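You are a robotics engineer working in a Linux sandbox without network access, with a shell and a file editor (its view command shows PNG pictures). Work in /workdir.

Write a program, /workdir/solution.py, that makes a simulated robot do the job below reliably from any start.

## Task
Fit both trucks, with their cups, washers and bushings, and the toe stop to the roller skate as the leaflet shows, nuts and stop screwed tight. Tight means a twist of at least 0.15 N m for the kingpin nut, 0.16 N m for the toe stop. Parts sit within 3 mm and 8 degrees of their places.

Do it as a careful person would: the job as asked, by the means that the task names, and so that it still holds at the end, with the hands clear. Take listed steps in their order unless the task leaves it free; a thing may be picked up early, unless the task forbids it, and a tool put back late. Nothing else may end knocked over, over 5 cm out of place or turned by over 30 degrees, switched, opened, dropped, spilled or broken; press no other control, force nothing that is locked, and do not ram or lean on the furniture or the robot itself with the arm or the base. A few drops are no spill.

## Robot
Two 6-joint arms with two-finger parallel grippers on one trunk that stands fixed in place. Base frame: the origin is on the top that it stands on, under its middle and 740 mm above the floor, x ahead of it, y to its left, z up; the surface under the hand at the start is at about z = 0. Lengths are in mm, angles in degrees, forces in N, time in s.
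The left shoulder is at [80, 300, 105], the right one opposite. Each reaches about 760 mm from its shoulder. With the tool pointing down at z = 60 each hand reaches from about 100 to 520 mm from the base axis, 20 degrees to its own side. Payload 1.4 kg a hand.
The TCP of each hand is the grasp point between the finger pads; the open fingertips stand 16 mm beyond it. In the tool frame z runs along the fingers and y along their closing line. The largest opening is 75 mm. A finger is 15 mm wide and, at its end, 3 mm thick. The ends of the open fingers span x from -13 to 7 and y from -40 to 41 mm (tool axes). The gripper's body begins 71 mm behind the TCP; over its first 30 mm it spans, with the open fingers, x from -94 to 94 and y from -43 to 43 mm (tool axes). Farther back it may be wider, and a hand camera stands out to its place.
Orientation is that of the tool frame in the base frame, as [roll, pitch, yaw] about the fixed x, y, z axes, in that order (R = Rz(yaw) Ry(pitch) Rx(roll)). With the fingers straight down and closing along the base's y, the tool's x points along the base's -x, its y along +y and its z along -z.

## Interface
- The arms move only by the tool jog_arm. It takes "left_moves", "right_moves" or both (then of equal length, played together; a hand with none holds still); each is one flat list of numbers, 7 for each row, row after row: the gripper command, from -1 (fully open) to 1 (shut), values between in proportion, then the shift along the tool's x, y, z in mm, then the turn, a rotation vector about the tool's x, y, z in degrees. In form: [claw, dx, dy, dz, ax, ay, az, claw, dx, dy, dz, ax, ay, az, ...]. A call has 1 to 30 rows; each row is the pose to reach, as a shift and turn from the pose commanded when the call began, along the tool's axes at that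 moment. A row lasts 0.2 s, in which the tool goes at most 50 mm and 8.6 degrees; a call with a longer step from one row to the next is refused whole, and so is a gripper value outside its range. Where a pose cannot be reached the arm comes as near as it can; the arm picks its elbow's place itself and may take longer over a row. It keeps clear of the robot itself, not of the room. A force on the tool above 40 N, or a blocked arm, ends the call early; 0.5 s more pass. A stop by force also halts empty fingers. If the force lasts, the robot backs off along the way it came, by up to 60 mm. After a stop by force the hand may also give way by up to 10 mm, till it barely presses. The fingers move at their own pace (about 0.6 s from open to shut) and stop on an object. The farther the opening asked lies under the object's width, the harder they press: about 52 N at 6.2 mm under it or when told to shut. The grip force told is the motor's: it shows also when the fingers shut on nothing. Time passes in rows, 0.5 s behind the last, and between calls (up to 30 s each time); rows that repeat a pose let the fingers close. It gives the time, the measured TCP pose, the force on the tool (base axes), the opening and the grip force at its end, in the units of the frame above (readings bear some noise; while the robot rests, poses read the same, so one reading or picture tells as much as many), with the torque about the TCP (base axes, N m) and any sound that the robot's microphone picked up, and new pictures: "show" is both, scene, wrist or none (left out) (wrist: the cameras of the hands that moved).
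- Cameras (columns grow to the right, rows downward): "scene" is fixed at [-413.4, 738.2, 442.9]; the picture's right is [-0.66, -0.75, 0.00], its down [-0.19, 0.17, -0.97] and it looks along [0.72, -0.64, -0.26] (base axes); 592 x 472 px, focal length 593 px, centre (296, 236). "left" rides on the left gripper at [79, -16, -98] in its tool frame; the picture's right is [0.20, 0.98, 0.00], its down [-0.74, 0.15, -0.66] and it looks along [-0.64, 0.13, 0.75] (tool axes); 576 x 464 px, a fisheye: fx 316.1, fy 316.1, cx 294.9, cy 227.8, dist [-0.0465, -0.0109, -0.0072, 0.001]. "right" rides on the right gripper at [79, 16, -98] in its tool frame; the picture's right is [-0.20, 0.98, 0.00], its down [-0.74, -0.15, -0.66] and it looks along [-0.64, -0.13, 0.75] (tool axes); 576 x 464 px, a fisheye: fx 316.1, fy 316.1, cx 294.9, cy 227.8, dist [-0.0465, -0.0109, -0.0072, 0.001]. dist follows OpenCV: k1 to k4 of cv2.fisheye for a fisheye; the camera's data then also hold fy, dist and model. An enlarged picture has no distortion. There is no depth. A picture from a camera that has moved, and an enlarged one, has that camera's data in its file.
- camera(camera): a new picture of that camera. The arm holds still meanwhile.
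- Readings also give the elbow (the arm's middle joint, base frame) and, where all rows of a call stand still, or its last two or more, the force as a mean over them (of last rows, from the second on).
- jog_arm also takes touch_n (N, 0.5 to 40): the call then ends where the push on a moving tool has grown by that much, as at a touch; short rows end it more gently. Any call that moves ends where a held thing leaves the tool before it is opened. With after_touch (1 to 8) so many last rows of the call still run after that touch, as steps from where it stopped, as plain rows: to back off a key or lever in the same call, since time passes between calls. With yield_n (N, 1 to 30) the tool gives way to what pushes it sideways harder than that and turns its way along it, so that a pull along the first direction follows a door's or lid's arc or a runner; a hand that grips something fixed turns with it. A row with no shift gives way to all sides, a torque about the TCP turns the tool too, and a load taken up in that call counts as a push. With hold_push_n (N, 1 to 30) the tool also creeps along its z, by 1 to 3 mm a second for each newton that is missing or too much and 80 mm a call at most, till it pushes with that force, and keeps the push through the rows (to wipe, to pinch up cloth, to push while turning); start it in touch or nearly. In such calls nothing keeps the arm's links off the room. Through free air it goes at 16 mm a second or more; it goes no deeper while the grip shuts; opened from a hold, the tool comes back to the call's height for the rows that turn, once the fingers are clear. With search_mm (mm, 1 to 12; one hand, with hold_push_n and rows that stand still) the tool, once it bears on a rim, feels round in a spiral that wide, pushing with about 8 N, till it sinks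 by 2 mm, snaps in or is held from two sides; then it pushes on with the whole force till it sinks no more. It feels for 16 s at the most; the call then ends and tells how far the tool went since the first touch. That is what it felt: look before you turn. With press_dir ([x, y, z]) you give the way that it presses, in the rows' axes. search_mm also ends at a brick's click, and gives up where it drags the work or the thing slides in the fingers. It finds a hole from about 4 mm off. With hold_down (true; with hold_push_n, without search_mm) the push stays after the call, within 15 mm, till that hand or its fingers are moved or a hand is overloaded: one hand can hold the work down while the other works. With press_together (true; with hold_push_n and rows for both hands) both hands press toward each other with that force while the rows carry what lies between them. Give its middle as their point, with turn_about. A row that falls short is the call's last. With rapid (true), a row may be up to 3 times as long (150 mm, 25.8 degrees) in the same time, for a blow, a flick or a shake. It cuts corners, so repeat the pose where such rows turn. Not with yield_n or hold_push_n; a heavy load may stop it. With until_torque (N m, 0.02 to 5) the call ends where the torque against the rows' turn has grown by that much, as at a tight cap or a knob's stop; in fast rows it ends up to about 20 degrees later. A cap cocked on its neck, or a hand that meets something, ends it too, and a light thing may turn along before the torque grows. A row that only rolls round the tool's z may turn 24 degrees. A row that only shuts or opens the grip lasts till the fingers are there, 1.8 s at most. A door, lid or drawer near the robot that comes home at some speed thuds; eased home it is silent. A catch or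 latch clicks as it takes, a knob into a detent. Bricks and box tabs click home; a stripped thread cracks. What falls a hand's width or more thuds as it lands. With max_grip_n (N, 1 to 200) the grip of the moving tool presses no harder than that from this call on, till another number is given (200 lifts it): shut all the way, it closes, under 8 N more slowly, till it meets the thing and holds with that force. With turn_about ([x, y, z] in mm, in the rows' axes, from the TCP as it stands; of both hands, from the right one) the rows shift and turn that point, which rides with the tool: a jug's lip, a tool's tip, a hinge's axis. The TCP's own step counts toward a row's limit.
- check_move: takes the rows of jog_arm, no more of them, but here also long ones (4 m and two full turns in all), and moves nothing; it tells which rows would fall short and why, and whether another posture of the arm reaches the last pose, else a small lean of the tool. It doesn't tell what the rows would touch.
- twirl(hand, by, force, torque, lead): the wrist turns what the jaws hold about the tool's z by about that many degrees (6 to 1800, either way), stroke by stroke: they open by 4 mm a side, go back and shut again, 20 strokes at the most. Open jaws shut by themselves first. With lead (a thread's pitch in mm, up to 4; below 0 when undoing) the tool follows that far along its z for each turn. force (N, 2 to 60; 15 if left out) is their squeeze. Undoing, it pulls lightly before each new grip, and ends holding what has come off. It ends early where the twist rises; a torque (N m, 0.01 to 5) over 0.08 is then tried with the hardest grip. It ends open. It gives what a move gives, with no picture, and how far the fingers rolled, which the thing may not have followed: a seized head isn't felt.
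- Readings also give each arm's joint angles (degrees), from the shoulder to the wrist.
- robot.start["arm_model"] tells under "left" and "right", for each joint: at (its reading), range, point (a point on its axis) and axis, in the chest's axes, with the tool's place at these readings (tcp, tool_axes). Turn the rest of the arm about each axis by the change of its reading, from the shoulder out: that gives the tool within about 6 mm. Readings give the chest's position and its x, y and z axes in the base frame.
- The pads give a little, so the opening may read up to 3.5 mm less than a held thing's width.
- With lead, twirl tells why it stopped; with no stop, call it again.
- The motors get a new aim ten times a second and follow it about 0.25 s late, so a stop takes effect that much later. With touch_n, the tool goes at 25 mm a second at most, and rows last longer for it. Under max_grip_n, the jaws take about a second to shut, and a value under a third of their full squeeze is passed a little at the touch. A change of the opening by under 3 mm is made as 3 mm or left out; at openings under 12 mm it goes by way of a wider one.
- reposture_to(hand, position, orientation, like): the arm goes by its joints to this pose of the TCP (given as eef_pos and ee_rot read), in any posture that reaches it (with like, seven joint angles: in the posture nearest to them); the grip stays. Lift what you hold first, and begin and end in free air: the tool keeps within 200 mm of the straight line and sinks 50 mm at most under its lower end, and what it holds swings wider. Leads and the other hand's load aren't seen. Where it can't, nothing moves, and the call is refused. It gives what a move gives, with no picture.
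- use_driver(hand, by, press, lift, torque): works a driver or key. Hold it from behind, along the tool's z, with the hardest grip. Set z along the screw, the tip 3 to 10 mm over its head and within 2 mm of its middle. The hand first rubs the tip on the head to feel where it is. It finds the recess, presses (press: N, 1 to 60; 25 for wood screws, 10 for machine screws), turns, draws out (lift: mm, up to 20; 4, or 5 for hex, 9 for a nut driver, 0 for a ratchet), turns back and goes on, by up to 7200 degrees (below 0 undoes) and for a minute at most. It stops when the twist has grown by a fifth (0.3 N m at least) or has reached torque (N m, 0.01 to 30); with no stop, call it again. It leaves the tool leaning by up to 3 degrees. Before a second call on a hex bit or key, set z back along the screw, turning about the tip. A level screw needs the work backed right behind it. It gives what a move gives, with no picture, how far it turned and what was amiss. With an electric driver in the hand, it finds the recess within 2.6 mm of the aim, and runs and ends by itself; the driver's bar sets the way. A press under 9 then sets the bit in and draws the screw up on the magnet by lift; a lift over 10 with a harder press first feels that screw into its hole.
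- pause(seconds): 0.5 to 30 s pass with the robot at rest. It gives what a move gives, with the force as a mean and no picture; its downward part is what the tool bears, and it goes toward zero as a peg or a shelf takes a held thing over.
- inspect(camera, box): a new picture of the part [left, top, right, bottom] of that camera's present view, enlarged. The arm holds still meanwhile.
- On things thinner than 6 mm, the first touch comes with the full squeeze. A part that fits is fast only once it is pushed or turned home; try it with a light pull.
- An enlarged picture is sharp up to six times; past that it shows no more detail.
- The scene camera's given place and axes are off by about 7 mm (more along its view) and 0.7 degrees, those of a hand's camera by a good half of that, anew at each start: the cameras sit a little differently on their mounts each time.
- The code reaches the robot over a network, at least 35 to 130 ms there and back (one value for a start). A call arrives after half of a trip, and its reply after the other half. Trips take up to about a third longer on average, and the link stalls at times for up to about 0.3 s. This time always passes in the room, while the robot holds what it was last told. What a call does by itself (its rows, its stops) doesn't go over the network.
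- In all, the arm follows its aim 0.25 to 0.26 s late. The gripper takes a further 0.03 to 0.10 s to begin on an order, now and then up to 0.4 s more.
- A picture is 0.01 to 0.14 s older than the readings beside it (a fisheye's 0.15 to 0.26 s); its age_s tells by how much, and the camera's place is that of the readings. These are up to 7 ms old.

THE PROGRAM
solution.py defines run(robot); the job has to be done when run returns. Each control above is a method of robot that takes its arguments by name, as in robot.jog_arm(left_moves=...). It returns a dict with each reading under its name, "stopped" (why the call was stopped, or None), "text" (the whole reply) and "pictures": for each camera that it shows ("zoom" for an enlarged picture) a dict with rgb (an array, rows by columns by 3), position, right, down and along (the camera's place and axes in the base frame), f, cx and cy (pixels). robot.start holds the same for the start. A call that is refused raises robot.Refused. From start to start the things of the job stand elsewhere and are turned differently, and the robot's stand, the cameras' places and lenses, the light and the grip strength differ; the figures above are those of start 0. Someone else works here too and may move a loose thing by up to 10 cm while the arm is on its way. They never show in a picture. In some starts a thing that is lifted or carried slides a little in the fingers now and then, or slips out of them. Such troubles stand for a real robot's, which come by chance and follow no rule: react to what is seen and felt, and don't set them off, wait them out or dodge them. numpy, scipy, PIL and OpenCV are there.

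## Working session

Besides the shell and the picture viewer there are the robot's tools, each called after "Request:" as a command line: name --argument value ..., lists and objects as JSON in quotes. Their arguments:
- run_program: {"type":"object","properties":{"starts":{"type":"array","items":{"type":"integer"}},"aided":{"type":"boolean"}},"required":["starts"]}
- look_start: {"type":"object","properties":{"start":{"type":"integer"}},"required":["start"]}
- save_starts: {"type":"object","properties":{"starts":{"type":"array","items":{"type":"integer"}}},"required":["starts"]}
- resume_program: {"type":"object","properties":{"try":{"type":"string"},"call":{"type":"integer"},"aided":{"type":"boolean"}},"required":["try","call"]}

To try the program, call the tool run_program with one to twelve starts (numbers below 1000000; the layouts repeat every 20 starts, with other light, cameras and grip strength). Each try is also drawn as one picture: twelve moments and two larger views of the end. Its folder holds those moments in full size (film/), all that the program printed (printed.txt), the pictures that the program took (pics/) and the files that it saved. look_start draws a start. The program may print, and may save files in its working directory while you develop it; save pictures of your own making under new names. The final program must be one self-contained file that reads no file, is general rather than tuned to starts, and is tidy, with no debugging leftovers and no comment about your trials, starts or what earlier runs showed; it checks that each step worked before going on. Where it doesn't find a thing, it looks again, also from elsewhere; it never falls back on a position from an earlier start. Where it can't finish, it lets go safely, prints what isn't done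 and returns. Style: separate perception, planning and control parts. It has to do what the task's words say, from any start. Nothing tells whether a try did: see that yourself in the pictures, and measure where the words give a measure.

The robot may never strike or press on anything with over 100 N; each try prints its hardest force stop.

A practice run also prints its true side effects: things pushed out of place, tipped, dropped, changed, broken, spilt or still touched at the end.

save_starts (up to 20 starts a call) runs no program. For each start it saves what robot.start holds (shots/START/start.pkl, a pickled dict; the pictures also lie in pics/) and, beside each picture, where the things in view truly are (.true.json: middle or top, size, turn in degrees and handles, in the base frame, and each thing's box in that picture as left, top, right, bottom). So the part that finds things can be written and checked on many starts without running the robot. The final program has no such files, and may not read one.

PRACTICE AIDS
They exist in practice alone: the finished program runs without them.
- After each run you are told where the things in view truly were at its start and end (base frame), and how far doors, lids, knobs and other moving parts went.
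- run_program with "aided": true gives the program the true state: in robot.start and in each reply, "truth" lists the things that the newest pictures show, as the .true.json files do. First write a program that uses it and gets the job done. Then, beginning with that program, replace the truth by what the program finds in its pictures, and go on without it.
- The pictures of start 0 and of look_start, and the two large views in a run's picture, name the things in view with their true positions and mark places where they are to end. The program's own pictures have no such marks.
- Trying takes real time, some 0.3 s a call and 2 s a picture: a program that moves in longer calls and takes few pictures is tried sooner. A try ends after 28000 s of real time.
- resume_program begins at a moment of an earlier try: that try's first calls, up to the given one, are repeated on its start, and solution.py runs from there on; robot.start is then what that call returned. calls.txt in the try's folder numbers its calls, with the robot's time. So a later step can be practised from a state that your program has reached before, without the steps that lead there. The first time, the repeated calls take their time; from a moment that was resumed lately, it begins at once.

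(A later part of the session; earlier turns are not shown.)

```bash
cd /workdir && cat src/a_geometry.py src/b_shapes.py src/c_robot.py
```

```text
"""Fits the trucks and the toe stop to a roller skate with two arms.

Lengths are in mm and angles in degrees. A pose is a 4 x 4 matrix, and a twist is a
rotation vector followed by a shift. The file has five parts: geometry, the shapes
of the job, perception, planning and control.
"""
import contextlib
import functools
import itertools

import cv2
import numpy as np
from scipy.linalg import block_diag
from scipy.spatial import ConvexHull
from scipy.spatial.transform import Rotation

# ======================================================================================
# Geometry
# ======================================================================================

EX, EY, EZ = np.eye(3)
DEG = np.pi / 180


def norm(v):
    return np.linalg.norm(v, axis=-1)


def unit(v):
    v = np.asarray(v, float)
    return v / np.maximum(norm(v)[..., None], 1e-12)


def angle_between(a, b):
    return np.arccos(np.clip((unit(a) * unit(b)).sum(-1), -1, 1)) / DEG


def rot(vector):
    return Rotation.from_rotvec(np.reshape(vector, (-1, 3)) * DEG).as_matrix().reshape(np.shape(vector) + (3,))


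def rotvec(R):
    return Rotation.from_matrix(R).as_rotvec() / DEG


def rot_onto(a, b):
    """The smallest rotation that takes direction a to direction b."""
    axis = np.cross(unit(a), unit(b))
    if norm(axis) < 1e-9:
        axis = np.cross(a, EX if abs(unit(a)[0]) < 0.9 else EY)
    return rot(unit(axis) * angle_between(a, b))


def pose(R, p=(0, 0, 0)):
    T = np.zeros(np.broadcast_shapes(np.shape(R)[:-2], np.shape(p)[:-1]) + (4, 4))
    T[..., :3, :3], T[..., :3, 3], T[..., 3, 3] = R, p, 1
    return T


def shift(p):
    return pose(np.eye(3), p)


def turn(vector, about=(0, 0, 0)):
    R = rot(vector)
    return pose(R, about - R @ np.asarray(about, float))


def inverse(T):
    R = np.swapaxes(T[..., :3, :3], -1, -2)
    return pose(R, -(R @ T[..., :3, 3:])[..., 0])


def apply(T, points):
    return np.asarray(points, float) @ T[:3, :3].T + T[:3, 3]


def from_twist(v):
    v = np.asarray(v, float)
    return pose(rot(v[..., :3]), v[..., 3:])


def to_twist(T):
    return np.concatenate([rotvec(T[..., :3, :3]), T[..., :3, 3]], -1)


def heading(degrees):
    a = np.asarray(degrees, float) * DEG
    return np.stack([np.cos(a), np.sin(a), np.zeros_like(a)], -1)


def spread(a, b, step):
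    """Evenly spaced points on the line from a to b, and the line's direction at each."""
    count = int(norm(b - a) / step + 0.5)
    t = (np.arange(count)[:, None] + 0.5) / max(count, 1)
    return a + t * (b - a), np.tile(unit(b - a), (count, 1))


class Lathe:
    """A solid of revolution about z.

    The profile lists (r, z) counter-clockwise. Of its corners, those in `rims` show as
    lines on the surface; the others show only where they bound the outline.
    """

    def __init__(self, paint, profile, rims=(), at=np.eye(4), weight=1.0):
        self.paint, self.rims, self.at, self.weight = paint, rims, at, weight
        self.profile = np.array(profile, float)
        run = np.diff(self.profile, axis=0)
        self.normals = unit(np.c_[run[:, 1], -run[:, 0]])
        r, z = self.profile.T
        self.middle = EZ * (z.min() + z.max()) / 2
        self.bound = np.hypot(r, z - self.middle[2]).max()

    def edges(self, eye, step):
        P, N = self.profile, self.normals
        side, bearing = np.hypot(*eye[:2]) + 1e-9, np.arctan2(eye[1], eye[0])
        level = N[:, 0] * P[:-1, 0] + N[:, 1] * (P[:-1, 1] - eye[2])
        found = []
        for i, (r, z) in enumerate(P[:-1]):
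            if r > 0:
                a = np.linspace(0, 2 * np.pi, max(int(2 * np.pi * r / step), 8), endpoint=False)
                before, after = (N[k, 0] * side * np.cos(a) > level[k] for k in (i - 1, i))
                out = heading((a[before | after if i in self.rims else before ^ after] + bearing) / DEG)
                found.append((out * r + EZ * z, out[:, [1, 0, 2]] * [-1, 1, 0]))
            if abs(level[i]) < abs(N[i, 0]) * side:
                half = np.arccos(level[i] / (N[i, 0] * side))
                for out in heading(np.array([bearing - half, bearing + half]) / DEG):
                    found.append(spread(out * r + EZ * z, out * P[i + 1, 0] + EZ * P[i + 1, 1], step))
        return found

    def depth(self, eye, rays):
        nearest = np.full(len(rays), np.inf)
        dd, od, oo = (rays[:, :2] ** 2).sum(1), rays[:, :2] @ eye[:2], eye[:2] @ eye[:2]
        dz = rays[:, 2]
        with np.errstate(all="ignore"):
            for (r0, z0), (r1, z1) in zip(self.profile, self.profile[1:]):
                if z0 == z1:
                    t = (z0 - eye[2]) / dz
                    rr = oo + t * (2 * od + t * dd)
                    hits = [(t, (rr - r0 * r0) * (rr - r1 * r1) <= 0)]
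                else:
                    k = (r1 - r0) / (z1 - z0)
                    r = r0 + k * (eye[2] - z0)
                    a, b = dd - (k * dz) ** 2, od - r * k * dz
                    root = np.sqrt(b * b - a * (oo - r * r))
                    hits = [(t, (eye[2] + t * dz - z0) * (eye[2] + t * dz - z1) <= 0)
                            for t in ((-b - root) / a, (root - b) / a)]
                for t, inside in hits:
                    nearest = np.where(inside & (t > 0) & (t < nearest), t, nearest)
        return nearest


class Block:
    """The convex hull of some corners. Folds sharper than `crease` degrees show as lines."""

    def __init__(self, paint, corners, crease=60.0, at=np.eye(4), weight=1.0):
        self.paint, self.at, self.weight = paint, at, weight
        self.corners = np.array(corners, float)
        hull = ConvexHull(self.corners)
        self.planes = np.unique(hull.equations.round(6), axis=0)
        self.folds = []
        for i, (triangle, neighbours) in enumerate(zip(hull.simplices, hull.neighbors)):
            for k, j in enumerate(neighbours):
                bend = angle_between(hull.equations[i, :3], hull.equations[j, :3])
                if i < j and bend > 0.5:
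                    ends = self.corners[np.delete(triangle, k)]
                    self.folds.append((ends, hull.equations[[i, j]], bend > crease))
        self.middle = self.corners.mean(0)
        self.bound = norm(self.corners - self.middle).max()

    def edges(self, eye, step):
        found = []
        for ends, planes, sharp in self.folds:
            facing = (planes[:, :3] @ eye + planes[:, 3] > 0).sum()
            if facing == 1 or (sharp and facing == 2):
                found.append(spread(*ends, step))
        return found

    def depth(self, eye, rays):
        slope = rays @ self.planes[:, :3].T
        with np.errstate(all="ignore"):
            t = -(self.planes[:, :3] @ eye + self.planes[:, 3]) / slope
        enter = np.where(slope < 0, t, -np.inf).max(1)
        leave = np.where(slope >= 0, t, np.inf).min(1)
        return np.where((enter <= leave) & (enter > 0), enter, np.inf)


def prism(outline, bottom, top):
    return [(x, y, z) for x, y in outline for z in (bottom, top)]


def box(low, high):
    return list(itertools.product(*zip(low, high)))


def rod(radius, bottom, top):
    return [(0, bottom), (radius, bottom), (radius, top), (0, top)]


def ring(outer, inner, bottom, top, bevel, mouth):
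    """The profile of a ring with bevelled edges outside and inside."""
    return [(inner + mouth, bottom), (outer - bevel, bottom), (outer, bottom + bevel), (outer, top - bevel),
            (outer - bevel, top), (inner + mouth, top), (inner, top - mouth), (inner, bottom + mouth),
            (inner + mouth, bottom)]


def rounded(corners, cuts):
    """A polygon with arcs that begin `cuts` before its corners."""
    corners, outline = np.array(corners, float), []
    for before, corner, after, cut in zip(np.roll(corners, 1, 0), corners, np.roll(corners, -1, 0), cuts):
        a, b = unit(before - corner), unit(after - corner)
        bulge = 2 * np.sin(angle_between(a, b) * DEG / 2)
        outline += [corner + cut * ((1 - t) ** 2 * a + t * t * b) / ((1 - t) ** 2 + bulge * t * (1 - t) + t * t)
                    for t in np.linspace(0, 1, 5 if cut else 1)]
    return outline


def beads(a, b, radius):
    """Spheres (x, y, z, radius) that cover a capsule."""
    count = int(norm(np.subtract(a, b)) / max(radius, 3)) + 2
    return np.c_[np.linspace(a, b, count), np.full(count, radius)]


def place_beads(T, spheres):
    return spheres[:, :3] @ np.swapaxes(T[..., :3, :3], -1, -2) + T[..., None, :3, 3]


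def slab(T, low, high):
    return T @ shift(np.add(low, high) / 2), np.subtract(high, low) / 2


def drum(T, radius, bottom, top):
    return T @ shift(EZ * (bottom + top) / 2), (radius, (top - bottom) / 2)


class Frame:
    """A pose relative to a parent frame. With a covariance, fits may move it."""

    def __init__(self, T, sigma=None, parent=None):
        self.parent = parent
        self.expect(T, sigma)

    def expect(self, T, sigma):
        """Sets the pose, and how far it may be off: six deviations or a covariance."""
        self.T, self.prior = T.copy(), T.copy()
        self.cov = np.diag(np.square(sigma)) if np.ndim(sigma) == 1 else sigma

    def chain(self):
        return [self] + (self.parent.chain() if self.parent else [])

    @property
    def world(self):
        return self.parent.world @ self.T if self.parent else self.T


# ======================================================================================
# The shapes of the job. The world frame is the board's: the table top under its middle.
# ======================================================================================

ORIGIN = np.eye(4)
MAT_HALF, MAT_TOP, STAND_TOP = np.array([130.0, 330.0]), 12.0, 21.5
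SKATE = shift((0, 5, 202.8))
LEAFLET = pose(rot([0, 32, 0]), (157, 0, 0))
PINS = [SKATE @ shift((0, y, 0)) for y in (34, -34)]
SOCKETS = [SKATE @ shift((0, y, 0)) for y in (70, -70)]
BOSS = SKATE @ shift((0, -106, 0))
PIN_TOP, SOCKET_TOP, BOSS_TOP = 49.7, 7.0, 24.0
WASHER_PEGS = [shift((-95, y, 0)) for y in (300, 245, -245, -300)]
TRUCK_PEGS = [shift((45, y, 0)) for y in (222, -232)]
STOP_HOLDER = shift((-95, -174, 0))


def floor_level(p):
    xy = np.asarray(p)[..., :2]
    return np.where((np.abs(xy - (0, 16)) < (59, 93)).all(-1), STAND_TOP, MAT_TOP * (np.abs(xy) < MAT_HALF).all(-1))


def mirrored(half):
    return half + [(-x, y) for x, y in half[::-1]]


BENCH_SHAPE = [
    Block("wood", box((-500, -900, -30), (400, 900, 0)), weight=0),
    Block("mat", box((*-MAT_HALF, 0), (*MAT_HALF, MAT_TOP))),
    Block("black", prism(rounded(mirrored([(59, -77), (59, 108.5)]), [4] * 4), MAT_TOP, STAND_TOP), crease=99),
    Block("any", box((0, 76, 0), (30, 500, 302)), at=LEAFLET, weight=0),
    Lathe("wood", ring(14, 5, MAT_TOP, 29.5, 0.4, 0.4), (6,), STOP_HOLDER),
    *[Lathe("wood", [(0, 12), (7.5, 12), (7.5, 22), (3.5, 22), (3.5, 28), (1.5, 31), (0, 31)], at=T, weight=0)
      for T in WASHER_PEGS],
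    *[Lathe("wood", [(0, 12), (11, 12), (11, 30), (4, 30), (4, 38), (2, 41), (0, 41)], at=T, weight=0)
      for T in TRUCK_PEGS],
    *[Block("wood", box((38, y - 7, 12), (52, y + 7, 15)), weight=0) for y in (258, -268)],
]
SOLE_OUTLINE = mirrored([(15, -106), (36, -88), (44, -50), (34, 85), (18, 105)])
SKATE_SHAPE = [
    Block("black", prism(rounded(mirrored([(12.1, -120), (25.8, -70.5), (20.7, 87.8)]), [7, 0, 7, 7, 0, 7]), -8, 0),
          crease=99, at=SKATE, weight=0.5),
    Block("black", prism(rounded(mirrored([(25.8, -70.5), (20.7, 87.8)]), [0, 7, 7, 0]), -6.1, -1),
          crease=99, at=SKATE, weight=0.5),
    Block("sole", prism(SOLE_OUTLINE, -26, -6.15), at=SKATE, weight=0),
    Block("teal", prism(SOLE_OUTLINE, -50, -26) + box((-32, 5, -165), (32, 90, -160)), at=SKATE, weight=0),
    Lathe("steel", ring(10.5, 4.2, -0.5, BOSS_TOP, 0.5, 1), (2, 6), BOSS),
    *[Lathe("steel", ring(11.25, 7.9, -0.5, SOCKET_TOP, 0.5, 1), (2, 6), T) for T in SOCKETS],
    *[Lathe("steel", [(0, 0), (8.5, 0), (8.5, 4.05), (3.78, 4.05), (3.78, PIN_TOP - 1), (2.8, PIN_TOP),
                      (0, PIN_TOP)], (2, 3), T) for T in PINS],
]
SURROUNDINGS = [
    Block("teal", prism(SOLE_OUTLINE, -85, -20) + box((-38, -25, -185), (38, 100, -160)), at=SKATE),
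    Block("any", box((360, -900, 0), (500, 900, 900))),
    Block("any", box((-500, -900, 0), (500, -570, 900))),
    Block("any", box((-500, 570, 0), (500, 900, 70))),
]

FLOORS = [slab(ORIGIN, (-700, -900, -50), (500, 900, 0)), slab(ORIGIN, (*-MAT_HALF, -50), (*MAT_HALF, MAT_TOP))]
CLUTTER = slab(ORIGIN, (-700, -900, 0), (500, 900, 70))
FIXTURES = [
    slab(ORIGIN, (-59, -77, 0), (59, 109, 22)),
    slab(ORIGIN, (380, -900, 0), (500, 900, 900)),
    slab(ORIGIN, (-500, -700, 0), (500, -578, 900)),
    slab(ORIGIN, (-500, 560, 0), (500, 900, 70)),
    slab(LEAFLET, (-3, 73, 0), (100, 503, 305)),
    slab(SKATE, (-26, -120, -10), (26, 88, 0)),
    slab(SKATE, (-45, -106, -85), (45, 106, -6)),
    slab(SKATE, (-38, -20, -190), (38, 100, -80)),
    drum(BOSS, 10.5, -5, BOSS_TOP),
    drum(STOP_HOLDER, 14, 0, 30),
    *[drum(T, 11.3, -5, SOCKET_TOP) for T in SOCKETS],
    *[drum(T, 4, -5, PIN_TOP) for T in PINS],
    *[drum(T, 7.5, 0, 31) for T in WASHER_PEGS],
    *[drum(T, radius, 0, top) for T in TRUCK_PEGS for radius, top in ((12, 30), (4.5, 42))],
]


class Kind:
    """A kind of loose part. Its z points up when it is fitted, and its origin is its middle.

    The fingers close on `radius`, and stay above `grip_floor` so that they don't meet the skate.
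    """

    def __init__(self, name, shape, radius, half, grip_floor, two_sided=False):
        self.name, self.shape, self.two_sided = name, shape, two_sided
        self.radius, self.half, self.grip_floor = radius, half, grip_floor
        self.bulk = [drum(ORIGIN, radius, -half, half)]
        self.guards = []
        self.beads = np.array([[0, 0, 0, np.hypot(radius, half)]])

    def drop(self, axis):
        """How far the part reaches below its middle when its axis points this way."""
        return self.half * abs(axis[2]) + self.radius * norm(axis[:2])


CUP = Kind("cup", [Lathe("steel", [(0, -7.9), (6.95, -7.9), (7.5, -7.35), (7.5, -4.9), (7.5, 7.35), (6.95, 7.9),
                                   (5.65, 7.9), (4.45, 6.65), (4.45, -5), (0, -5)], (2, 3, 4, 7))], 7.5, 7.9, 1.0)
WASHER = Kind("washer", [Lathe("steel", ring(12, 4.6, -1.2, 1.2, 0.4, 0.3), (3,))], 12, 1.2, -6, True)
BUSHING = Kind("bushing", [Lathe("yellow", ring(10.5, 4.5, -6, 6, 0.7, 0.7), (6, 7))], 10.5, 6, -3.5, True)
NUT = Kind("nut", [Lathe("yellow", ring(10.8, 4.25, -5.5, 5.5, 0.4, 0.5), (6, 7))], 11, 5.5, -3, True)
STOP = Kind("toe stop", [
    Lathe("pink", [(0, -5.1), (11.8, -5.1), (19, -1), (19, 15.3), (17.9, 17.9), (15.3, 19), (0, 19)], (2,)),
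    Lathe("steel", [(0, -19), (2.9, -19), (3.9, -18), (3.9, -5.1), (0, -5.1)])], 19, 19, 3)

AXLE = pose(rot([-90, 0, 0]), (24, 0, 9.2))
WHEELS = [AXLE @ shift(EZ * along) for along in (-55, 55)]
PIVOT = np.array([36, 0, -17.8])
PIVOT_BLOCK = (24, -5.5, -1.5), (39.2, 5.5, 9.7)
TRUCK = Kind("truck", [
    Lathe("steel", ring(13, 5.9, -2.6, 2.6, 0.3, 0.3), (3, 6)),
    Lathe("steel", [(0, -38.7), (4.65, -38.7), (7.9, -10), (7.9, 10), (4.65, 38.7), (0, 38.7)], at=AXLE),
    Lathe("steel", rod(4, 0, 17), at=shift(PIVOT)),
    Block("steel", box((9, -7.5, -2.4), (26, 7.5, 2.4)), weight=0.5),
    Block("steel", box(*PIVOT_BLOCK), weight=0.5),
    *[Lathe("pink", [(0, -9), (14.9, -9), (14.9, -15), (23.85, -15), (27, -11.85), (27, 11.85), (23.85, 15),
                     (14.9, 15), (14.9, 9), (0, 9)], (2, 7), T) for T in WHEELS]], 7.9, 2.6, 3.6)
TRUCK.guards = TRUCK.bulk = [*[drum(T, 27, -15, 15) for T in WHEELS], drum(AXLE, 7.5, -40, 40),
                             drum(ORIGIN, 13, -2.6, 2.6), drum(shift(PIVOT), 4, 0, 20), slab(ORIGIN, *PIVOT_BLOCK)]
TRUCK.beads = np.array([(24, -55, 9, 30), (24, 55, 9, 30), (0, 0, 0, 14), (30, 0, -3, 20)], float)
KIT = {CUP: 2, WASHER: 4, BUSHING: 4, TRUCK: 2, NUT: 2, STOP: 1}


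# ======================================================================================
# The robot: kinematics, outer shape, and the error of its readings
# ======================================================================================

SIDES = {"left": 1, "right": -1}
JOINT_LOW = np.array([-148, -88, 2, -88, 2, -118.0])
JOINT_HIGH = np.array([173, 118, 175, 88, 178, 118.0])
UPPER_ARM, FOREARM, WRIST_LINK = 264.0, (245.0, 0.0, 60.0), 74.0
FLANGE = pose(rot([0, 90, 0]), [166.25, 0, -44])


def shoulder(side):
    return np.array([60, 300 * side, 105.1])


def link_poses(side, q):
    """Poses of the five links and the tool, for joint angles of shape (..., 6)."""
    q = np.asarray(q, float)
    joints = ((shoulder(side), -side * EZ, 0), ((20, 0, 0), EY, 0), ((0, 0, UPPER_ARM), EY, 90),
              (FOREARM, EY, 0), ((WRIST_LINK, 0, 0), side * EZ, 90), ((0, 0, 0), -side * EX, 0))
    T, links = np.eye(4), []
    for i, (origin, axis, zero) in enumerate(joints):
        T = T @ pose(rot((q[..., i, None] - zero) * axis), origin)
        links.append(T)
    return links[:5] + [T @ FLANGE]


def forward(side, q):
    return link_poses(side, q)[-1]


def backward(side, T):
    """Joint angles for tool poses of shape (..., 4, 4); beyond the limits where there are none."""
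    flange = T @ inverse(FLANGE)
    wrist = flange[..., :3, 3] - shoulder(side)
    swing = np.arctan2(wrist[..., 1], wrist[..., 0])
    R = rot(-swing[..., None] / DEG * EZ) @ flange[..., :3, :3]
    pitch = np.arctan2(-R[..., 2, 0], R[..., 0, 0])
    out = norm(wrist[..., :2]) - 20 - WRIST_LINK * np.cos(pitch)
    up = wrist[..., 2] + WRIST_LINK * np.sin(pitch)
    span = np.hypot(out, up)
    cosine = (UPPER_ARM ** 2 + span ** 2 - np.dot(FOREARM, FOREARM)) / (2 * UPPER_ARM * span)
    lean = np.arctan2(out, up) - np.arccos(np.clip(cosine, -1, 1))
    droop = np.arctan2(FOREARM[2], FOREARM[0]) - np.arctan2(
        up - UPPER_ARM * np.cos(lean), out - UPPER_ARM * np.sin(lean))
    q = np.stack([-side * swing, lean, droop - lean + np.pi / 2, pitch - droop,
                  np.pi / 2 + side * np.arcsin(np.clip(R[..., 1, 0], -1, 1)),
                  side * np.arctan2(R[..., 1, 2], R[..., 1, 1])], -1) / DEG
    return np.where((np.abs(cosine) < 0.995)[..., None], q, JOINT_LOW - 90)


def slack(q):
    """How far the joints are from their nearest limit."""
    return np.minimum(q - JOINT_LOW, JOINT_HIGH - q).min(-1)


def aim(bearing, lean, roll=0.0):
    """Tool axes with the fingers leaning `lean` from straight down toward `bearing`."""
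    bearing, lean, roll = (np.asarray(a, float)[..., None] for a in (bearing, lean, roll))
    return rot(bearing * EZ) @ rot((180 - lean) * EY) @ rot(roll * EZ)


LINK_BEADS = [
    np.r_[beads((0, 0, -80), (0, 0, -50), 40), beads((20, -15, 0), (20, 15, 0), 46)],
    np.r_[beads((0, 0, 50), (0, 0, 220), 40), beads((0, -15, 264), (0, 15, 264), 46)],
    np.r_[beads((60, 0, 60), (215, 0, 60), 30), beads((245, -12, 60), (245, 12, 60), 36)],
    beads((55, 0, 55), (74, 0, 60), 40),
    beads((0, 0, 20), (30, 0, 0), 32),
]
LINK_SHAPES = [[Block("finger", box((group[:, :3] - group[:, 3:]).min(0), (group[:, :3] + group[:, 3:]).max(0)))]
               for group in LINK_BEADS]
MAST = [drum(shift((10, 0, 0)), 50, 0, 90), drum(pose(rot([0, -21, 0]), (27, 0, 70)), 22, 0, 520),
        slab(ORIGIN, (-190, -70, 560), (-50, 70, 720))]

WIDE_OPEN = 75.0
PAD = np.array([0, 0, 10.5])
TIP_CORNERS = np.array([(6, 0, 16), (-6.6, 0, 16)])
# Each section of a finger is its z, the x of its back and of its front, and its thickness.
FINGER_SECTIONS = [(14.6, -7.5, 6.1, 3), (11, -10.5, 6, 3.8), (7, -14, 6, 4.6), (2, -18.5, 6, 5.6),
                   (-4, -24, 6, 6.8), (-11, -31, 6.5, 9), (-20, -39, 7, 13), (-33, -53, 8, 19), (-52, -90, 10, 28)]
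FINGER_KNUCKLE = [(5.8, 1.05, -9.4), (5.8, 7.35, -9.4), (-28.5, 1.05, -9.4), (-28.5, 5.2, -9.4)]
FINGER_SHAPES = {sign: [
    Block("finger", np.multiply(corners, (1, sign, 1)), crease=179, weight=weight) for corners, weight in (
        (FINGER_KNUCKLE + [(x, y, 15.3) for x in (6, -6.6) for y in (-0.2, 3)], 1),
        (FINGER_KNUCKLE + [(5.4, 3.45, -57), (5.4, 27.4, -57), (-70.7, 3.45, -57), (-70.7, 17, -57)], 1),
        (box((-90, 2, -75), (9, 32, -50)), 0))] for sign in (-1, 1)}
PALM_SHAPE = [Block("finger", box((-94, -50, -100), (11, 50, -66)), weight=0),
              Lathe("finger", rod(34, -210, -100), at=shift((-44, 0, 0)), weight=0)]
CAMERA_SHAPE = [Block("finger", box((-16, -16, -26), (16, 16, -0.5)), weight=0)]


@functools.lru_cache(64)
def hand_beads(side, gap):
    """Spheres that cover the gripper and its camera, in the tool's axes."""
    lens = np.array([83, -17 * side, -103])
    rows = [beads((-44, 0, -105), (-44, 0, -150), 36), beads(lens, lens + (3, 0, -3), 21),
            beads(lens, (-15, 0, -118), 9)]
    rows += [beads((x, -34, -82), (x, 34, -82), 18) for x in (-80, -56, -32, -8)]
    for sign in (-1, 1):
        for z, back, front, thick in FINGER_SECTIONS:
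            r = thick / 2
            rows.append(beads((back + r, sign * (gap / 2 + r), z), (front - r, sign * (gap / 2 + r), z), r))
    return np.concatenate(rows)


def coarse(spheres):
    return spheres[(spheres[:, 3] > 4) | (np.arange(len(spheres)) % 5 == 0)]


def weight_moments(side, q):
    """The moment of the arm's own weight about each joint, roughly, in N m."""
    links = link_poses(side, q)
    weights = ((1, (0, 0, 150), 14), (2, (130, 0, 50), 10), (3, (60, 0, 50), 5), (5, (-40, 0, -110), 8))
    places = {k: links[k][..., :2, :] @ (*p, 1) for k, p, _ in weights}
    moments = []
    for joint, axis in enumerate((2, 1, 1, 1, 2, 0)):
        hinge = links[min(joint, 4)]
        lever = sum(newtons * (places[k] - hinge[..., :2, 3]) for k, _, newtons in weights if k >= joint)
        moments.append(lever[..., 0] * hinge[..., 1, axis] - lever[..., 1] * hinge[..., 0, axis])
    return np.stack(moments, -1)


class Calibration:
    """A Kalman filter for where the hands truly are, given what the motors read.

    The state has rows of six: the pose of the robot in the world, then for each arm the errors
    of its stand and of its tool, and joint errors that are constant, grow with the angle, grow
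    with the weight borne, follow the backlash, or hold only near the present posture.
    """

    ROBOT_SIGMA = [(0.1, 0.1, 2, 20, 20, 0.5)]
    ARM_SIGMA = [(0.2, 0.2, 0.1, 1.5, 1.5, 1.5), (0.4, 0.4, 0.4, 1, 1, 1), (1, 1, 1, 2, 2, 3),
                 (0.3, 0.3, 0.3, 0.5, 0.5, 0.5), (0.01, 0.1, 0.1, 0.5, 0.5, 0.5),
                 (0.15, 0.03, 0.03, 0.1, 0.15, 0.15), (0.1, 0.08, 0.08, 0.2, 0.25, 0.3)]
    FLOOR = np.diag(np.square([0.06, 0.06, 0.06, 0.25, 0.25, 0.25]))
    NEARBY = 25.0

    def __init__(self):
        self.origin = ORIGIN
        self.sigma = np.ravel(self.ROBOT_SIGMA + 2 * self.ARM_SIGMA)
        self.state, self.cov = np.zeros(len(self.sigma)), np.diag(self.sigma ** 2)

    @property
    def base(self):
        return from_twist(self.state[:6]) @ self.origin

    def _entries(self, side):
        return np.r_[0:6, 6 * len(self.ARM_SIGMA) * (side < 0) + np.arange(6, 6 + 6 * len(self.ARM_SIGMA))]

    def tool_pose(self, side, q, backlash, change=0.0):
        state = self.state[self._entries(side)] + change
        robot, stand, tool, zero, gain, sag, play, near = np.moveaxis(state.reshape(state.shape[:-1] + (-1, 6)), -2, 0)
        q = q + zero + gain * (q - (20, 25, 80, 45, 90, 0)) / 60 + sag * weight_moments(side, q) + play * backlash + near
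        stand = shift(shoulder(side)) @ from_twist(stand) @ shift(-shoulder(side))
        return from_twist(robot) @ self.origin @ stand @ forward(side, q) @ from_twist(tool)

    def expect(self, side, q, backlash):
        """The tool's pose, its slopes along the state, and its covariance."""
        entries = self._entries(side)
        T = self.tool_pose(side, q, backlash, 1e-3 * np.eye(len(entries) + 1)[:, 1:])
        J = np.zeros((6, len(self.state)))
        J[:, entries] = to_twist(inverse(T[0]) @ T[1:]).T / 1e-3
        return T[0], J, J @ self.cov @ J.T + self.FLOOR

    def learn(self, side, q, backlash, seen, seen_cov):
        """Takes over a tool pose that a fit has found, starting from the expected one."""
        T, J, cov = self.expect(side, q, backlash)
        gain = self.cov @ J.T @ np.linalg.inv(cov)
        self.state = self.state + gain @ to_twist(inverse(T) @ seen)
        self.cov = self.cov - gain @ (cov - seen_cov) @ gain.T

    def travel(self, side, degrees):
        """Forgets what held only near the former posture."""
        near, kept = self._entries(side)[-6:], np.exp(-degrees / self.NEARBY)
        self.state[near] *= kept
        self.cov[near] *= kept
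        self.cov[:, near] *= kept
        self.cov[near, near] += (1 - kept ** 2) * self.sigma[near] ** 2


def read_pose(reply, name):
    R = Rotation.from_euler("xyz", reply[name + "_ee_rot"], degrees=True).as_matrix()
    return pose(R, reply[name + "_eef_pos"])


def camera_pose(data):
    R = Rotation.from_matrix(np.transpose([data["right"], data["down"], data["along"]])).as_matrix()
    return pose(R, data["position"])


class Arm:
    """What is known of one arm. `goal` is the commanded pose, in the terms of the readings."""

    def __init__(self, name, start, calibration):
        self.name, self.side, self.calibration = name, SIDES[name], calibration
        self.goal, self.opening, self.squeeze = read_pose(start, name), WIDE_OPEN, None
        self.backlash, self.lag = np.zeros(6), np.zeros(6)
        self.tool = Frame(ORIGIN)
        self.camera = Frame(inverse(self.goal) @ camera_pose(start["pictures"][name]), parent=self.tool)
        self.lens, self.cast = Lens(start["pictures"][name]), np.zeros(2)
        self.fingers = {sign: Frame(ORIGIN, parent=self.tool) for sign in (-1, 1)}
        self.q, self.held = backward(self.side, self.goal), None
        self.read(start)

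    def read(self, reply):
        q = backward(self.side, read_pose(reply, self.name))
        self.gap = reply[self.name + "_finger_gap"]
        self.force, self.torque = (np.array(reply[self.name + key]) for key in ("_ft_force", "_wrist_torque"))
        self.calibration.travel(self.side, max(np.abs(q - self.q).max() - 1, 0.2))
        self.q = q
        self.refresh()

    def refresh(self):
        T, _, cov = self.calibration.expect(self.side, self.q, self.backlash)
        self.tool.expect(T, cov)
        for sign, finger in self.fingers.items():
            finger.T = shift(EY * sign * self.gap / 2)

    def learn(self, fit):
        self.calibration.learn(self.side, self.q, self.backlash, self.tool.T, fit.covariance(self.tool))

    def true_pose(self, q):
        return self.calibration.tool_pose(self.side, q, self.backlash)

    def solve(self, T, rounds=3):
        """The joint readings at which the tool truly has the poses T."""
        q = backward(self.side, inverse(self.calibration.base) @ T)
        for _ in range(rounds):
            q = np.clip(q, JOINT_LOW - 15, JOINT_HIGH + 15)
            q = backward(self.side, forward(self.side, q) @ inverse(self.true_pose(q)) @ T)
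        return q

    def scene(self):
        return [(PALM_SHAPE, self.tool), (CAMERA_SHAPE, self.camera),
                *[(FINGER_SHAPES[sign], finger) for sign, finger in self.fingers.items()]]

    def links(self):
        """The arm without its hand, roughly, as a scene."""
        return [(shape, Frame(self.calibration.base @ T)) for shape, T in zip(LINK_SHAPES, link_poses(self.side, self.q))]

    def hand(self, gap=None):
        """Spheres that cover the hand and what it holds."""
        spheres = hand_beads(self.side, self.gap if gap is None else gap)
        if self.held is None:
            return spheres
        load = self.held.kind.beads
        return np.r_[spheres, np.c_[place_beads(self.held.frame.T, load), load[:, 3]]]

    def body(self, q):
        """Spheres that cover the whole arm in the world, at one posture or several."""
        links = [self.calibration.base @ T for T in link_poses(self.side, np.atleast_2d(q))[:5]]
        links.append(self.true_pose(np.atleast_2d(q)))
        return np.concatenate([np.c_[centres, group[:, 3]]
                               for T, group in zip(links, LINK_BEADS + [coarse(self.hand())])
                               for centres in place_beads(T, group)])
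```

```bash
cd /workdir && cat src/g_plan.py src/e_world.py
```

```text
class Seat:
    """Where a part is to end. Over its `pose`, the part first meets the skate at the height `entry`
    and is let go at the height `release`."""

    def __init__(self, name, kind, base, height, entry, release):
        self.name, self.kind, self.pose = name, kind, base @ shift(EZ * height)
        self.entry, self.release = entry - height, release - height
        self.threaded = kind in (NUT, STOP)

    def at(self, height):
        return shift(EZ * height) @ self.pose


def seats():
    """The leaflet's steps, in their order."""
    axles = [pin @ turn(EZ * yaw) for pin, yaw in zip(PINS, (90, -90))]
    layers = [("cup", CUP, SOCKETS, 7.9, SOCKET_TOP + 7.9, 7.4),
              ("lower washer", WASHER, PINS, 5.2, PIN_TOP + 1.2, 30),
              ("lower bushing", BUSHING, PINS, 12.4, PIN_TOP + 6, 30),
              ("truck", TRUCK, axles, 21, PIN_TOP + 2.6, 20),
              ("upper bushing", BUSHING, PINS, 29.6, PIN_TOP + 6, 44),
              ("upper washer", WASHER, PINS, 36.8, PIN_TOP + 1.2, 45),
              ("nut", NUT, PINS, 43.5, PIN_TOP + 5.5, 48.1)]
    return [Seat(f"{end} {name}", kind, base, *heights) for name, kind, bases, *heights in layers
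            for end, base in zip(("rear", "front"), bases)] + [Seat("toe stop", STOP, BOSS, 29.1, BOSS_TOP + 19, 31.1)]


LEANS = np.array([-75, -60, -45, -30, -15, 0, 12, 22, 28, 34, 40, 46, 53, 62, 75, 88])
BEARINGS = np.arange(-180, 180, 6)
LIFT = 85.0
OVERVIEW = np.array([0, -30, 110, 84, 85, 0.0])
PARKINGS = np.array([(swing, lean, 95 - lean / 2, 75, 90, 0.0) for swing in (-10, -30, -55) for lean in (0, -30)])


class Grip:
    """The tool's pose in a part's frame. The pads are over `spot`, and the fingertips as low as it is."""

    def __init__(self, spot, bearing, lean, width, cost, roll=0):
        T = pose(aim(bearing, lean, roll)) @ shift(-PAD)
        self.pose = shift(spot - EZ * apply(T, TIP_CORNERS)[:, 2].min()) @ T
        self.lean, self.width, self.cost = lean, width, cost


@functools.cache
def grips(kind):
    """The ways to hold a part, cheapest first. Round parts take these turned about z as well."""
    if kind is TRUCK:
        found = [Grip((x, 0, -4), 180, lean, 15, abs(lean - 58) / 20)
                 for lean, x in ((44, 41.8), (50, 41.7), (56, 41.5), (64, 41.1), (75, 40.3), (88, 39))]
        found += [Grip((27.6, 0, 3.6), bearing, lean, 23, 1 + abs(lean - 38) / 20)
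                  for lean in LEANS[abs(LEANS) < 50] for bearing in (-90, 90)]
    else:
        offsets = ((0, 0), (0, 2), (-3, 0), (3, 0)) + ((0, 5.3),) * (kind is WASHER)
        found = [Grip((x, 0, kind.grip_floor + z), 0, lean, 2 * kind.radius, (abs(x) + z) / 3 + abs(lean - 38) / 20)
                 for lean in LEANS for x, z in offsets]
        if not kind.two_sided:
            found += [Grip((0, 0, kind.half - 12), 0, lean, 2 * kind.radius, 4) for lean in range(120, 241, 15)]
        if kind is not STOP:
            found += [Grip((0, 0, 0), 0, 90, 2 * kind.half, 5, roll) for roll in (-90, 90)]
    return sorted(found, key=lambda grip: grip.cost)


class Hold:
    """A way for an arm to take or leave a part whose `pose` is turned so that the grip applies to it."""

    def __init__(self, cost=np.inf, arm=None, pose=None, grip=None, opening=None, then=None):
        self.cost, self.arm, self.pose, self.grip, self.opening, self.then = cost, arm, pose, grip, opening, then

    def __lt__(self, other):
        return self.cost < other.cost

    def __bool__(self):
        return self.arm is not None


def spins(kind, degrees=BEARINGS):
    return ORIGIN[None] if kind is TRUCK else pose(rot(np.asarray(degrees)[:, None] * EZ))


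def swings(cost):
    """How far one can turn clockwise from each of BEARINGS before the cost is infinite."""
    angles = np.full(len(cost), -6)
    for i in np.tile(np.flatnonzero(np.isfinite(cost)), 2):
        angles[i] = angles[i - 1] + 6
    return angles


def raised(T, height, way=EZ):
    return shift(way * height) @ T


def way_out(T):
    """The most upward direction that is square to the line on which the fingers close."""
    closing = T[..., :3, 1]
    return unit(EZ - closing * closing[..., 2:])


class Planner:
    """Chooses grips, postures and viewpoints."""

    def __init__(self, world):
        self.world, self.rng = world, np.random.default_rng(0)

    def space(self, arm, gap=None, target=None, at=None, other=None, wary=False, parts=True):
        """`target` is a part that the fingers may touch, put `at` a pose; `other` are postures of the other arm."""
        obstacles = FIXTURES + [CLUTTER] * wary
        for part in self.world.parts:
            if part is target:
                obstacles += [(at @ T, half) for T, half in part.kind.guards if at is not None]
            elif not part.frame.parent and (parts or part.seat):
                obstacles += [(part.frame.T @ T, half) for T, half in part.kind.bulk]
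        return Space(arm, obstacles, () if other is None else self.world.other(arm).body(other), gap)

    @staticmethod
    def strain(space, stages, leeway=0.0):
        """What it costs to take the tool through poses of shape (stages, choices, 4, 4); infinite where it can't."""
        stages = np.array(stages)
        cost, ends = np.full(stages.shape[1], np.inf), stages[[0, -1]]
        alive = np.flatnonzero(slack(backward(space.arm.side, inverse(space.base) @ ends)).min(0) > -3)
        if len(alive):
            gaps = space.hand_clearance(stages[:, alive].reshape(-1, 4, 4), 2.0)
            alive = alive[gaps.reshape(len(stages), -1).min(0) > 0.3 - leeway]
        if len(alive):
            T = ends[:, alive].reshape(-1, 4, 4)
            q = space.arm.solve(T, 2)
            room, gaps = slack(q), space.arm_clearance(q)
            each = ramp(room, 16, 3) + ramp(gaps, 20, 3) + 2 * ramp(space.things.clearance(T, space.hand, 10.0), 10, 0)
            cost[alive] = np.where((room > 4.5 - leeway) & (gaps > 4 - leeway), each, np.inf).reshape(2, -1).sum(0)
        return cost

    def placing(self, arm, in_part, width, seat, leeway=0.0):
        """How best to bring a part to its seat with the tool at the pose `in_part`."""
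        space = self.space(arm, parts=False)
        space.hand = hand_beads(arm.side, width + 6)
        poses = seat.pose @ spins(seat.kind)
        cost = self.strain(space, [raised(poses @ in_part, h) for h in (seat.release, seat.entry, seat.entry + 15)], leeway)
        if seat.threaded:
            cost = np.where(swings(cost) >= 24, cost / 2 + 80 / np.clip(swings(cost), 1, 90), np.inf)
        else:
            cost = cost + np.abs(arm.solve(poses @ in_part)[:, 4] - 90) / 30
        return Hold(cost.min(), arm, poses[cost.argmin()]) if np.isfinite(cost.min()) else Hold()

    def swing(self, arm, seat, T, opening):
        """For the tool's pose T at a seat, turned by each of BEARINGS, how far it can swing clockwise."""
        space = self.space(arm, parts=False)
        space.hand = hand_beads(arm.side, opening)
        poses = seat.pose @ spins(seat.kind) @ inverse(seat.pose) @ T
        return swings(self.strain(space, [raised(poses, h) for h in (0, 8)], -0.7)), poses

    def screwing(self, seat):
        """The longest stroke at a seat, as its angle, the arm, and the tool's pose at its start."""
        options = []
        for arm, lean in itertools.product(self.world.arms, (46, 52, 58)):
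            grip = Grip((0, 0, seat.kind.grip_floor), 0, lean, 2 * seat.kind.radius, 0)
            angles, poses = self.swing(arm, seat, seat.pose @ grip.pose, grip.width + 13)
            options.append((angles.max() - abs(lean - 52), min(angles.max(), 114), arm, poses[angles.argmax()]))
        return max(options, key=lambda option: option[0])[1:]

    def holding(self, space, kind, T, grip, limit=np.inf):
        """The cheapest way, under a limit, to have the fingers round a part that lies at T."""
        faces = [T @ turn(EX * flip) for flip in (0, 180)[:1 + kind.two_sided]]
        poses = np.concatenate([T @ spins(kind, np.arctan2(T[2, 1], T[2, 0]) / DEG + BEARINGS[::2]) for T in faces])
        tools = poses @ grip.pose
        level = (np.abs(tools[:, 2, 1]) < 0.55) & (tools[:, 2, 2] < -0.3)
        poses, tools, best = poses[level], tools[level], Hold(limit)
        for margin, extra in ((14, 0), (7, 1.5)):
            if len(tools) and grip.cost + extra < best.cost:
                space.hand = hand_beads(space.arm.side, grip.width + margin)
                cost = self.strain(space, [raised(tools, h, way_out(tools)) for h in (0, 6, 12, 20, 35, 55, LIFT)])
                cost += 6 * np.abs(tools[:, 2, 1]) + grip.cost + extra
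                best = min(best, Hold(cost.min(), space.arm, poses[cost.argmin()], grip, grip.width + margin))
        return best or Hold()

    def still_free(self, hold, part, T):
        """Whether the hand can still go down to the pose T round a part that has been measured anew."""
        space = self.space(hold.arm, hold.opening, part, part.frame.T)
        return space.things.clearance(raised(T, np.arange(0, LIFT, 8)[:, None], way_out(T)), space.hand).min() > -2

    def fits_at(self, arm, seat, T):
        """Whether the hand has room to come down to a seat with the pose T."""
        space = self.space(arm, parts=False)
        space.hand = hand_beads(arm.side, arm.gap)
        return np.isfinite(self.strain(space, [raised(T[None], h) for h in (seat.release, seat.entry + 10)], 4)[0])

    def picking(self, part, T, onward):
        """The cheapest way to take a part from the pose T, where `onward(arm, grip)` is the hold that follows."""
        best = Hold()
        for arm in self.world.arms:
            space = self.space(arm, target=part, at=T)
            for grip in grips(part.kind):
                then = grip.cost < best.cost and onward(arm, grip)
                hold = then and self.holding(space, part.kind, T, grip, best.cost - then.cost)
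                if hold:
                    best, hold.then, hold.cost = hold, then, hold.cost + then.cost
        return best

    def rests(self, part, side=0):
        """Poses, in no order, in which a part can lie on free and even ground; on one side only, if given."""
        kind, count = part.kind, 1500
        places = self.rng.uniform((-200, -450, 0), (110, 450, 0), (count, 3))
        places[:, 2] = floor_level(places)
        if kind is TRUCK:
            lying = np.array([shift(EZ * 27) @ turn(-EY * 26) @ shift(-AXLE[:3, 3])])
        else:
            axes = {WASHER: [EZ], STOP: [EX, unit(EX - EZ / 4), unit(EX - EZ / 4), -EZ]}.get(kind, [EZ, EX, unit(EX - EZ / 4)])
            lying = np.array([pose(rot_onto(EZ, axis), EZ * kind.drop(axis)) for axis in axes])
        poses = pose(rot(self.rng.uniform(0, 360, (count, 1)) * EZ), places) @ lying[np.arange(count) % len(lying)]
        around = place_beads(poses, kind.beads)[:, :, None] + 35 * heading(np.arange(0, 360, 45))
        even = (floor_level(around) == places[:, 2, None, None]).all((1, 2)) & (places[:, 1] * side > -60)
        room = self.space(self.world.arms[0], target=part).things.clearance(poses, kind.beads)
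        return poses[even & (room > (10 if kind is TRUCK else 25))]

    def leaving(self, arm, part, grip, T):
        return self.holding(self.space(arm, target=part, at=T), part.kind, T, grip)

    def detour(self, part, seat, to_seat):
        """A way to move a part to where it is easier to take; failing that, to turn it as far as may be."""
        takes = sorted(filter(None, (self.leaving(arm, part, grip, part.frame.T)
                                     for arm in self.world.arms for grip in grips(part.kind))))
        takes = list({(take.arm, take.grip.lean, take.grip.pose[:3, 1].round().tobytes()): take for take in takes[::-1]}.values())
        found, rests = [], self.rests(part, np.sign(seat.pose[1, 3]) * (part.kind is TRUCK))[:150]

        def moves(T, extra):
            leaves = ((take, self.leaving(take.arm, part, take.grip, T)) for take in takes)
            return min((Hold(take.cost + leave.cost + extra, take.arm, take.pose, take.grip, take.opening, leave)
                        for take, leave in leaves if leave), default=Hold())

        for T in rests:
            onward = takes and len(found) < 6 and self.picking(part, T, to_seat)
            found += filter(None, [onward and moves(T, onward.cost)])
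        if not found:
            found = [moves(T, 400 - norm(rotvec(T[:3, :3].T @ part.frame.T[:3, :3])) * (part.kind is TRUCK) - 50 * T[2, 2])
                     for T in rests[:30]]
        return min(filter(None, found), default=Hold())

    def fetching(self, parts, seat):
        """The part to take and the hold for it. The hold that follows is at the seat if it has no grip."""
        to_seat = functools.cache(lambda arm, grip: self.placing(arm, grip.pose, grip.width, seat))
        options = [(self.picking(part, part.frame.T, to_seat), part) for part in parts]
        for part in parts:
            if min(hold for hold, _ in options).cost > 100:
                options.append((self.detour(part, seat, to_seat), part))
        return min(options, key=lambda option: option[0])[::-1]

    def viewpoints(self, space, target, elevations, distances, count=4000):
        """Free postures in which the arm's camera has the target beside its fingers, and the camera's poses."""
        arm, draw = space.arm, lambda low, high: self.rng.uniform(low, high, (count, 1))
        R = rot(draw(0, 360) * EZ) @ rot((90 + draw(*elevations)) * EY)
        eyes = target - R[:, :, 2] * draw(*distances)
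        cameras = pose(R @ rot(draw(0, 360) * EZ) @ rot(draw(-18, 18) * EY - draw(17, 26) * EX), eyes)
        T = cameras @ inverse(arm.camera.T)
        chosen = np.flatnonzero(slack(backward(arm.side, inverse(space.base) @ T)) > 3)[:300]
        if not len(chosen):
            return np.zeros((0, 6)), cameras[:0]
        q = arm.solve(T[chosen])
        free = (slack(q) > 3) & (space.clearance(q) > 18)
        return q[free], cameras[chosen][free]

    def parking(self, arm, worker_postures):
        gaps = self.space(arm, other=worker_postures, wary=True).clearance(PARKINGS)
        return PARKINGS[np.minimum(gaps, 25).argmax()]

    def searching(self, arm, points, interest):
        """The posture, high over whatever may lie about, that shows the most of interest, and how much that is."""
        space = self.space(arm, other=self.world.other(arm).q, wary=True)
        likely = points[self.rng.choice(len(points), 4000, p=interest / interest.sum())]
        q, cameras = self.viewpoints(space, likely, (30, 90), (230, 420))
        if not len(q):
            return None, 0.0
        gains = self.world.view_quality(arm, cameras, likely[:300]).mean(1) / (1 + norm(q - arm.q) / 400)
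        return q[gains.argmax()], gains.max()

    def watching(self, arm, worker_postures, scene, spots, across):
        """A posture from which the arm sees these spots, as nearly square to `across` as it can."""
        target = spots.mean(0)
        q, cameras = self.viewpoints(self.space(arm, other=worker_postures), target, (8, 40), (150, 250), 8000)
        solids, costs = solids_of(scene), []
        for eye in cameras[:, :3, 3]:
            depth, which = cast_rays(solids, eye, unit(spots - eye))
            hidden = depth < norm(spots - eye) - [22 * (solids[i][0].paint != "finger") for i in which]
            sight = unit(target - eye)
            costs.append(8 * hidden.mean() + 4 * (unit(sight[:2]) @ unit(across[:2])) ** 2 + 3 * abs(sight[2] + 0.35)
                         + norm(target - eye) / 100)
        return q[np.argmin(costs)] if costs else None


class Part:
    """A part that has been seen. `seat` is set once it is on the skate."""

    def __init__(self, kind, T):
        self.kind, self.frame, self.seat = kind, Frame(T), None
        self.facets = []

    @property
    def centre(self):
        return self.frame.world[:3, 3]

    @property
    def axis(self):
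        return self.frame.world[:3, 2]

    def covers(self, place):
        spheres = self.kind.beads
        return (norm(place_beads(self.frame.world, spheres) - place) < spheres[:, 3] + 3).any()

    def attach(self, parent):
        T = self.frame.world
        self.frame.parent, self.frame.T = parent, inverse(parent.world) @ T if parent else T

    def doubt(self, tilt, spin, sideways, height):
        """Lets fits move the part by about so much, reckoned about and along the vertical."""
        R = block_diag(*[self.frame.world[:3, :3]] * 2)
        self.frame.expect(self.frame.T, R.T @ np.diag(np.square([tilt, tilt, spin, sideways, sideways, height])) @ R)


class World:
    """All that is known of the arms and the parts."""

    def __init__(self, start):
        self.calibration = Calibration()
        self.arms = [Arm(name, start, self.calibration) for name in SIDES]
        self.bench, self.skate, self.parts = Frame(ORIGIN), Frame(ORIGIN), []

    def other(self, arm):
        return self.arms[arm is self.arms[0]]

    def loose(self, *kinds):
        return [part for part in self.parts if part.kind in kinds and not part.seat and not part.frame.parent]

    def missing(self, *kinds):
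        return sum(KIT[kind] for kind in kinds) - sum(part.kind in kinds for part in self.parts)

    def sort_rings(self):
        """Tells nuts from bushings by their facets, and by how many of each there are."""
        rings = sorted(self.loose(NUT, BUSHING), key=lambda part: -max(part.facets))
        nuts, bushings = (self.missing(kind) + len(self.loose(kind)) for kind in (NUT, BUSHING))
        for i, part in enumerate(rings):
            part.kind = NUT if max(part.facets) > 0.055 or i < min(nuts, len(rings) - bushings) else BUSHING

    def scene(self, without=None):
        return [(BENCH_SHAPE, self.bench), (SKATE_SHAPE, self.skate), *self.arms[0].scene(), *self.arms[1].scene(),
                *[(part.kind.shape, part.frame) for part in self.parts if part is not without]]

    def find_mount(self, arm, pictures, nominal):
        """Finds where the camera sits on the hand, from the fingers' outlines."""
        arm.camera.prior, arm.camera.cov = nominal, np.diag(np.square([0.25, 0.25, 0.25, 3.5, 3.5, 3.5]))
        scale = pictures[0].focal[0] / arm.lens.focal[0]
        return Fit(pictures, arm.scene(), [arm.camera], list(arm.fingers.values()), 25 * scale,
                   (int(12 * scale), 8, 4), 24, 3)

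    def ground_colours(self, picture, points, scene):
        """The colours at a grid of points, and which of the points the picture shows."""
        C = picture.camera.world
        sight = points - C[:3, 3]
        seen = picture.shows(sight @ C[:3, :3]) & (norm(sight) < 520)
        seen[seen] = cast_rays(solids_of(scene), C[:3, 3], unit(sight[seen]))[0] > norm(sight[seen]) - 1
        return picture.colours(picture.sample(picture.project(points))), seen

    def view_quality(self, arm, cameras, points):
        """How well the arm's camera would see each point from each of these poses, from 0 to 1."""
        hand = render(arm.lens, arm.camera, solids_of(arm.scene()), arm.lens.grid(8))[1]
        clear = cv2.erode(np.uint8(hand < 0), np.ones((5, 5)))
        solids, rows = solids_of([(BENCH_SHAPE[3:4] + SKATE_SHAPE[2:4], self.bench)]), []
        for C in cameras:
            sight = points - C[:3, 3]
            u, v = np.clip(arm.lens.pixels(sight @ C[:3, :3]) / 8, 0, np.array(clear.shape[::-1]) - 1).astype(int).T
            seen = arm.lens.shows(sight @ C[:3, :3], 20) & (clear[v, u] > 0)
            seen[seen] = cast_rays(solids, C[:3, 3], unit(sight[seen]))[0] > norm(sight[seen])
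            rows.append(seen * ramp(norm(sight), 600, 280) * ramp(unit(sight)[:, 2], -0.2, -0.75))
        return np.array(rows)

    def find_board(self, pictures):
        """Places the robot roughly, from where the mat meets the table; gives the length of edge that shows."""
        self.calibration.origin, cell, band = ORIGIN, 5, 30
        grid = np.stack(np.meshgrid(np.arange(-100, 800, cell), np.arange(-800, 800, cell), MAT_TOP), -1)[:, :, 0]
        evidence = np.zeros(grid.shape[:2])
        for arm, picture in pictures.items():
            arm.refresh()
            colours, seen = self.ground_colours(picture, grid, arm.scene())
            wood = likeness("wood", *colours)
            evidence += seen * (0.5 * (1 - wood + likeness("mat", *colours)) - wood)

        def total(grown):
            size = 2 * ((MAT_HALF + grown) // cell).astype(int) + 1
            return cv2.boxFilter(evidence, -1, size.tolist(), normalize=False, borderType=cv2.BORDER_CONSTANT)

        contrast = 2 * total(0) - total(-band) - total(band)
        best = np.unravel_index((contrast + 0.3 * total(0)).argmax(), contrast.shape)
        self.calibration.origin = shift(grid[best] * (-1, -1, 0))
        for arm in self.arms:
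            arm.refresh()
        return contrast[best] * cell ** 2 / (2 * band)

    def find_cast(self, arm, picture):
        """Corrects the camera's colour cast from the mat."""
        grid = np.stack(np.meshgrid(*[np.arange(20 - half, half - 15, 8) for half in MAT_HALF], MAT_TOP), -1)[:, :, 0]
        (rg, gb, _), seen = self.ground_colours(picture, grid, self.scene())
        if seen.sum() > 150:
            arm.cast += np.median([rg[seen], gb[seen]], axis=1) - MAT_COLOUR

    def find_hand(self, arm, picture):
        """Corrects the calibration from the board and the skate, if the picture confirms them."""
        doubt = np.sqrt(np.diag(arm.tool.cov))
        reach = int(np.clip(2.5 * picture.focal[0] * (norm(doubt[:3]) * DEG + norm(doubt[3:]) / 250), 10, 50))
        fit = Fit([picture], self.scene(), [arm.tool], [self.bench, self.skate], 0, (reach, 8, 4), 32, 4)
        confirmed = fit.outlines[0].hits.sum() > 25 and fit.outlines[0].hits.mean() > 0.35
        if confirmed:
            arm.learn(fit)
        for each in self.arms:
            each.refresh()
        return confirmed

    def find_part(self, part, pictures, sweep_mm):
        """Fits a loose part that is about where it is believed to be; gives the share of its edges seen."""
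        scale = pictures[0].scale(part.centre)
        fit = Fit(pictures, self.scene(), [part.frame], None, sweep_mm * scale, (int(2.5 * scale + 4), 8, 4), 24, 5)
        return fit.support(part.frame)

    def find_at_skate(self, part, pictures, sweep_mm):
        """Fits the hands to the skate, then a part; gives the share of its edges seen in each picture."""
        scene, landmarks = self.scene(), [self.skate]
        for arm, picture in pictures.items():
            scale = picture.scale(part.centre)
            Fit([picture], scene, [arm.tool], landmarks, 6 * scale, (int(2 * scale), 8), 24, 7)
            Fit([picture], scene, [part.frame], None, sweep_mm * scale, (int(2 * scale),), 24, 7)
        fit = Fit(list(pictures.values()), scene, [part.frame] + [arm.tool for arm in pictures],
                  landmarks + [part.frame], 0, (16, 6, 4), 24, 6)
        for view, arm in enumerate(pictures):
            if fit.support(self.skate, view) > 0.25:
                arm.learn(fit)
        return [fit.support(part.frame, view) for view in range(len(pictures))]
```

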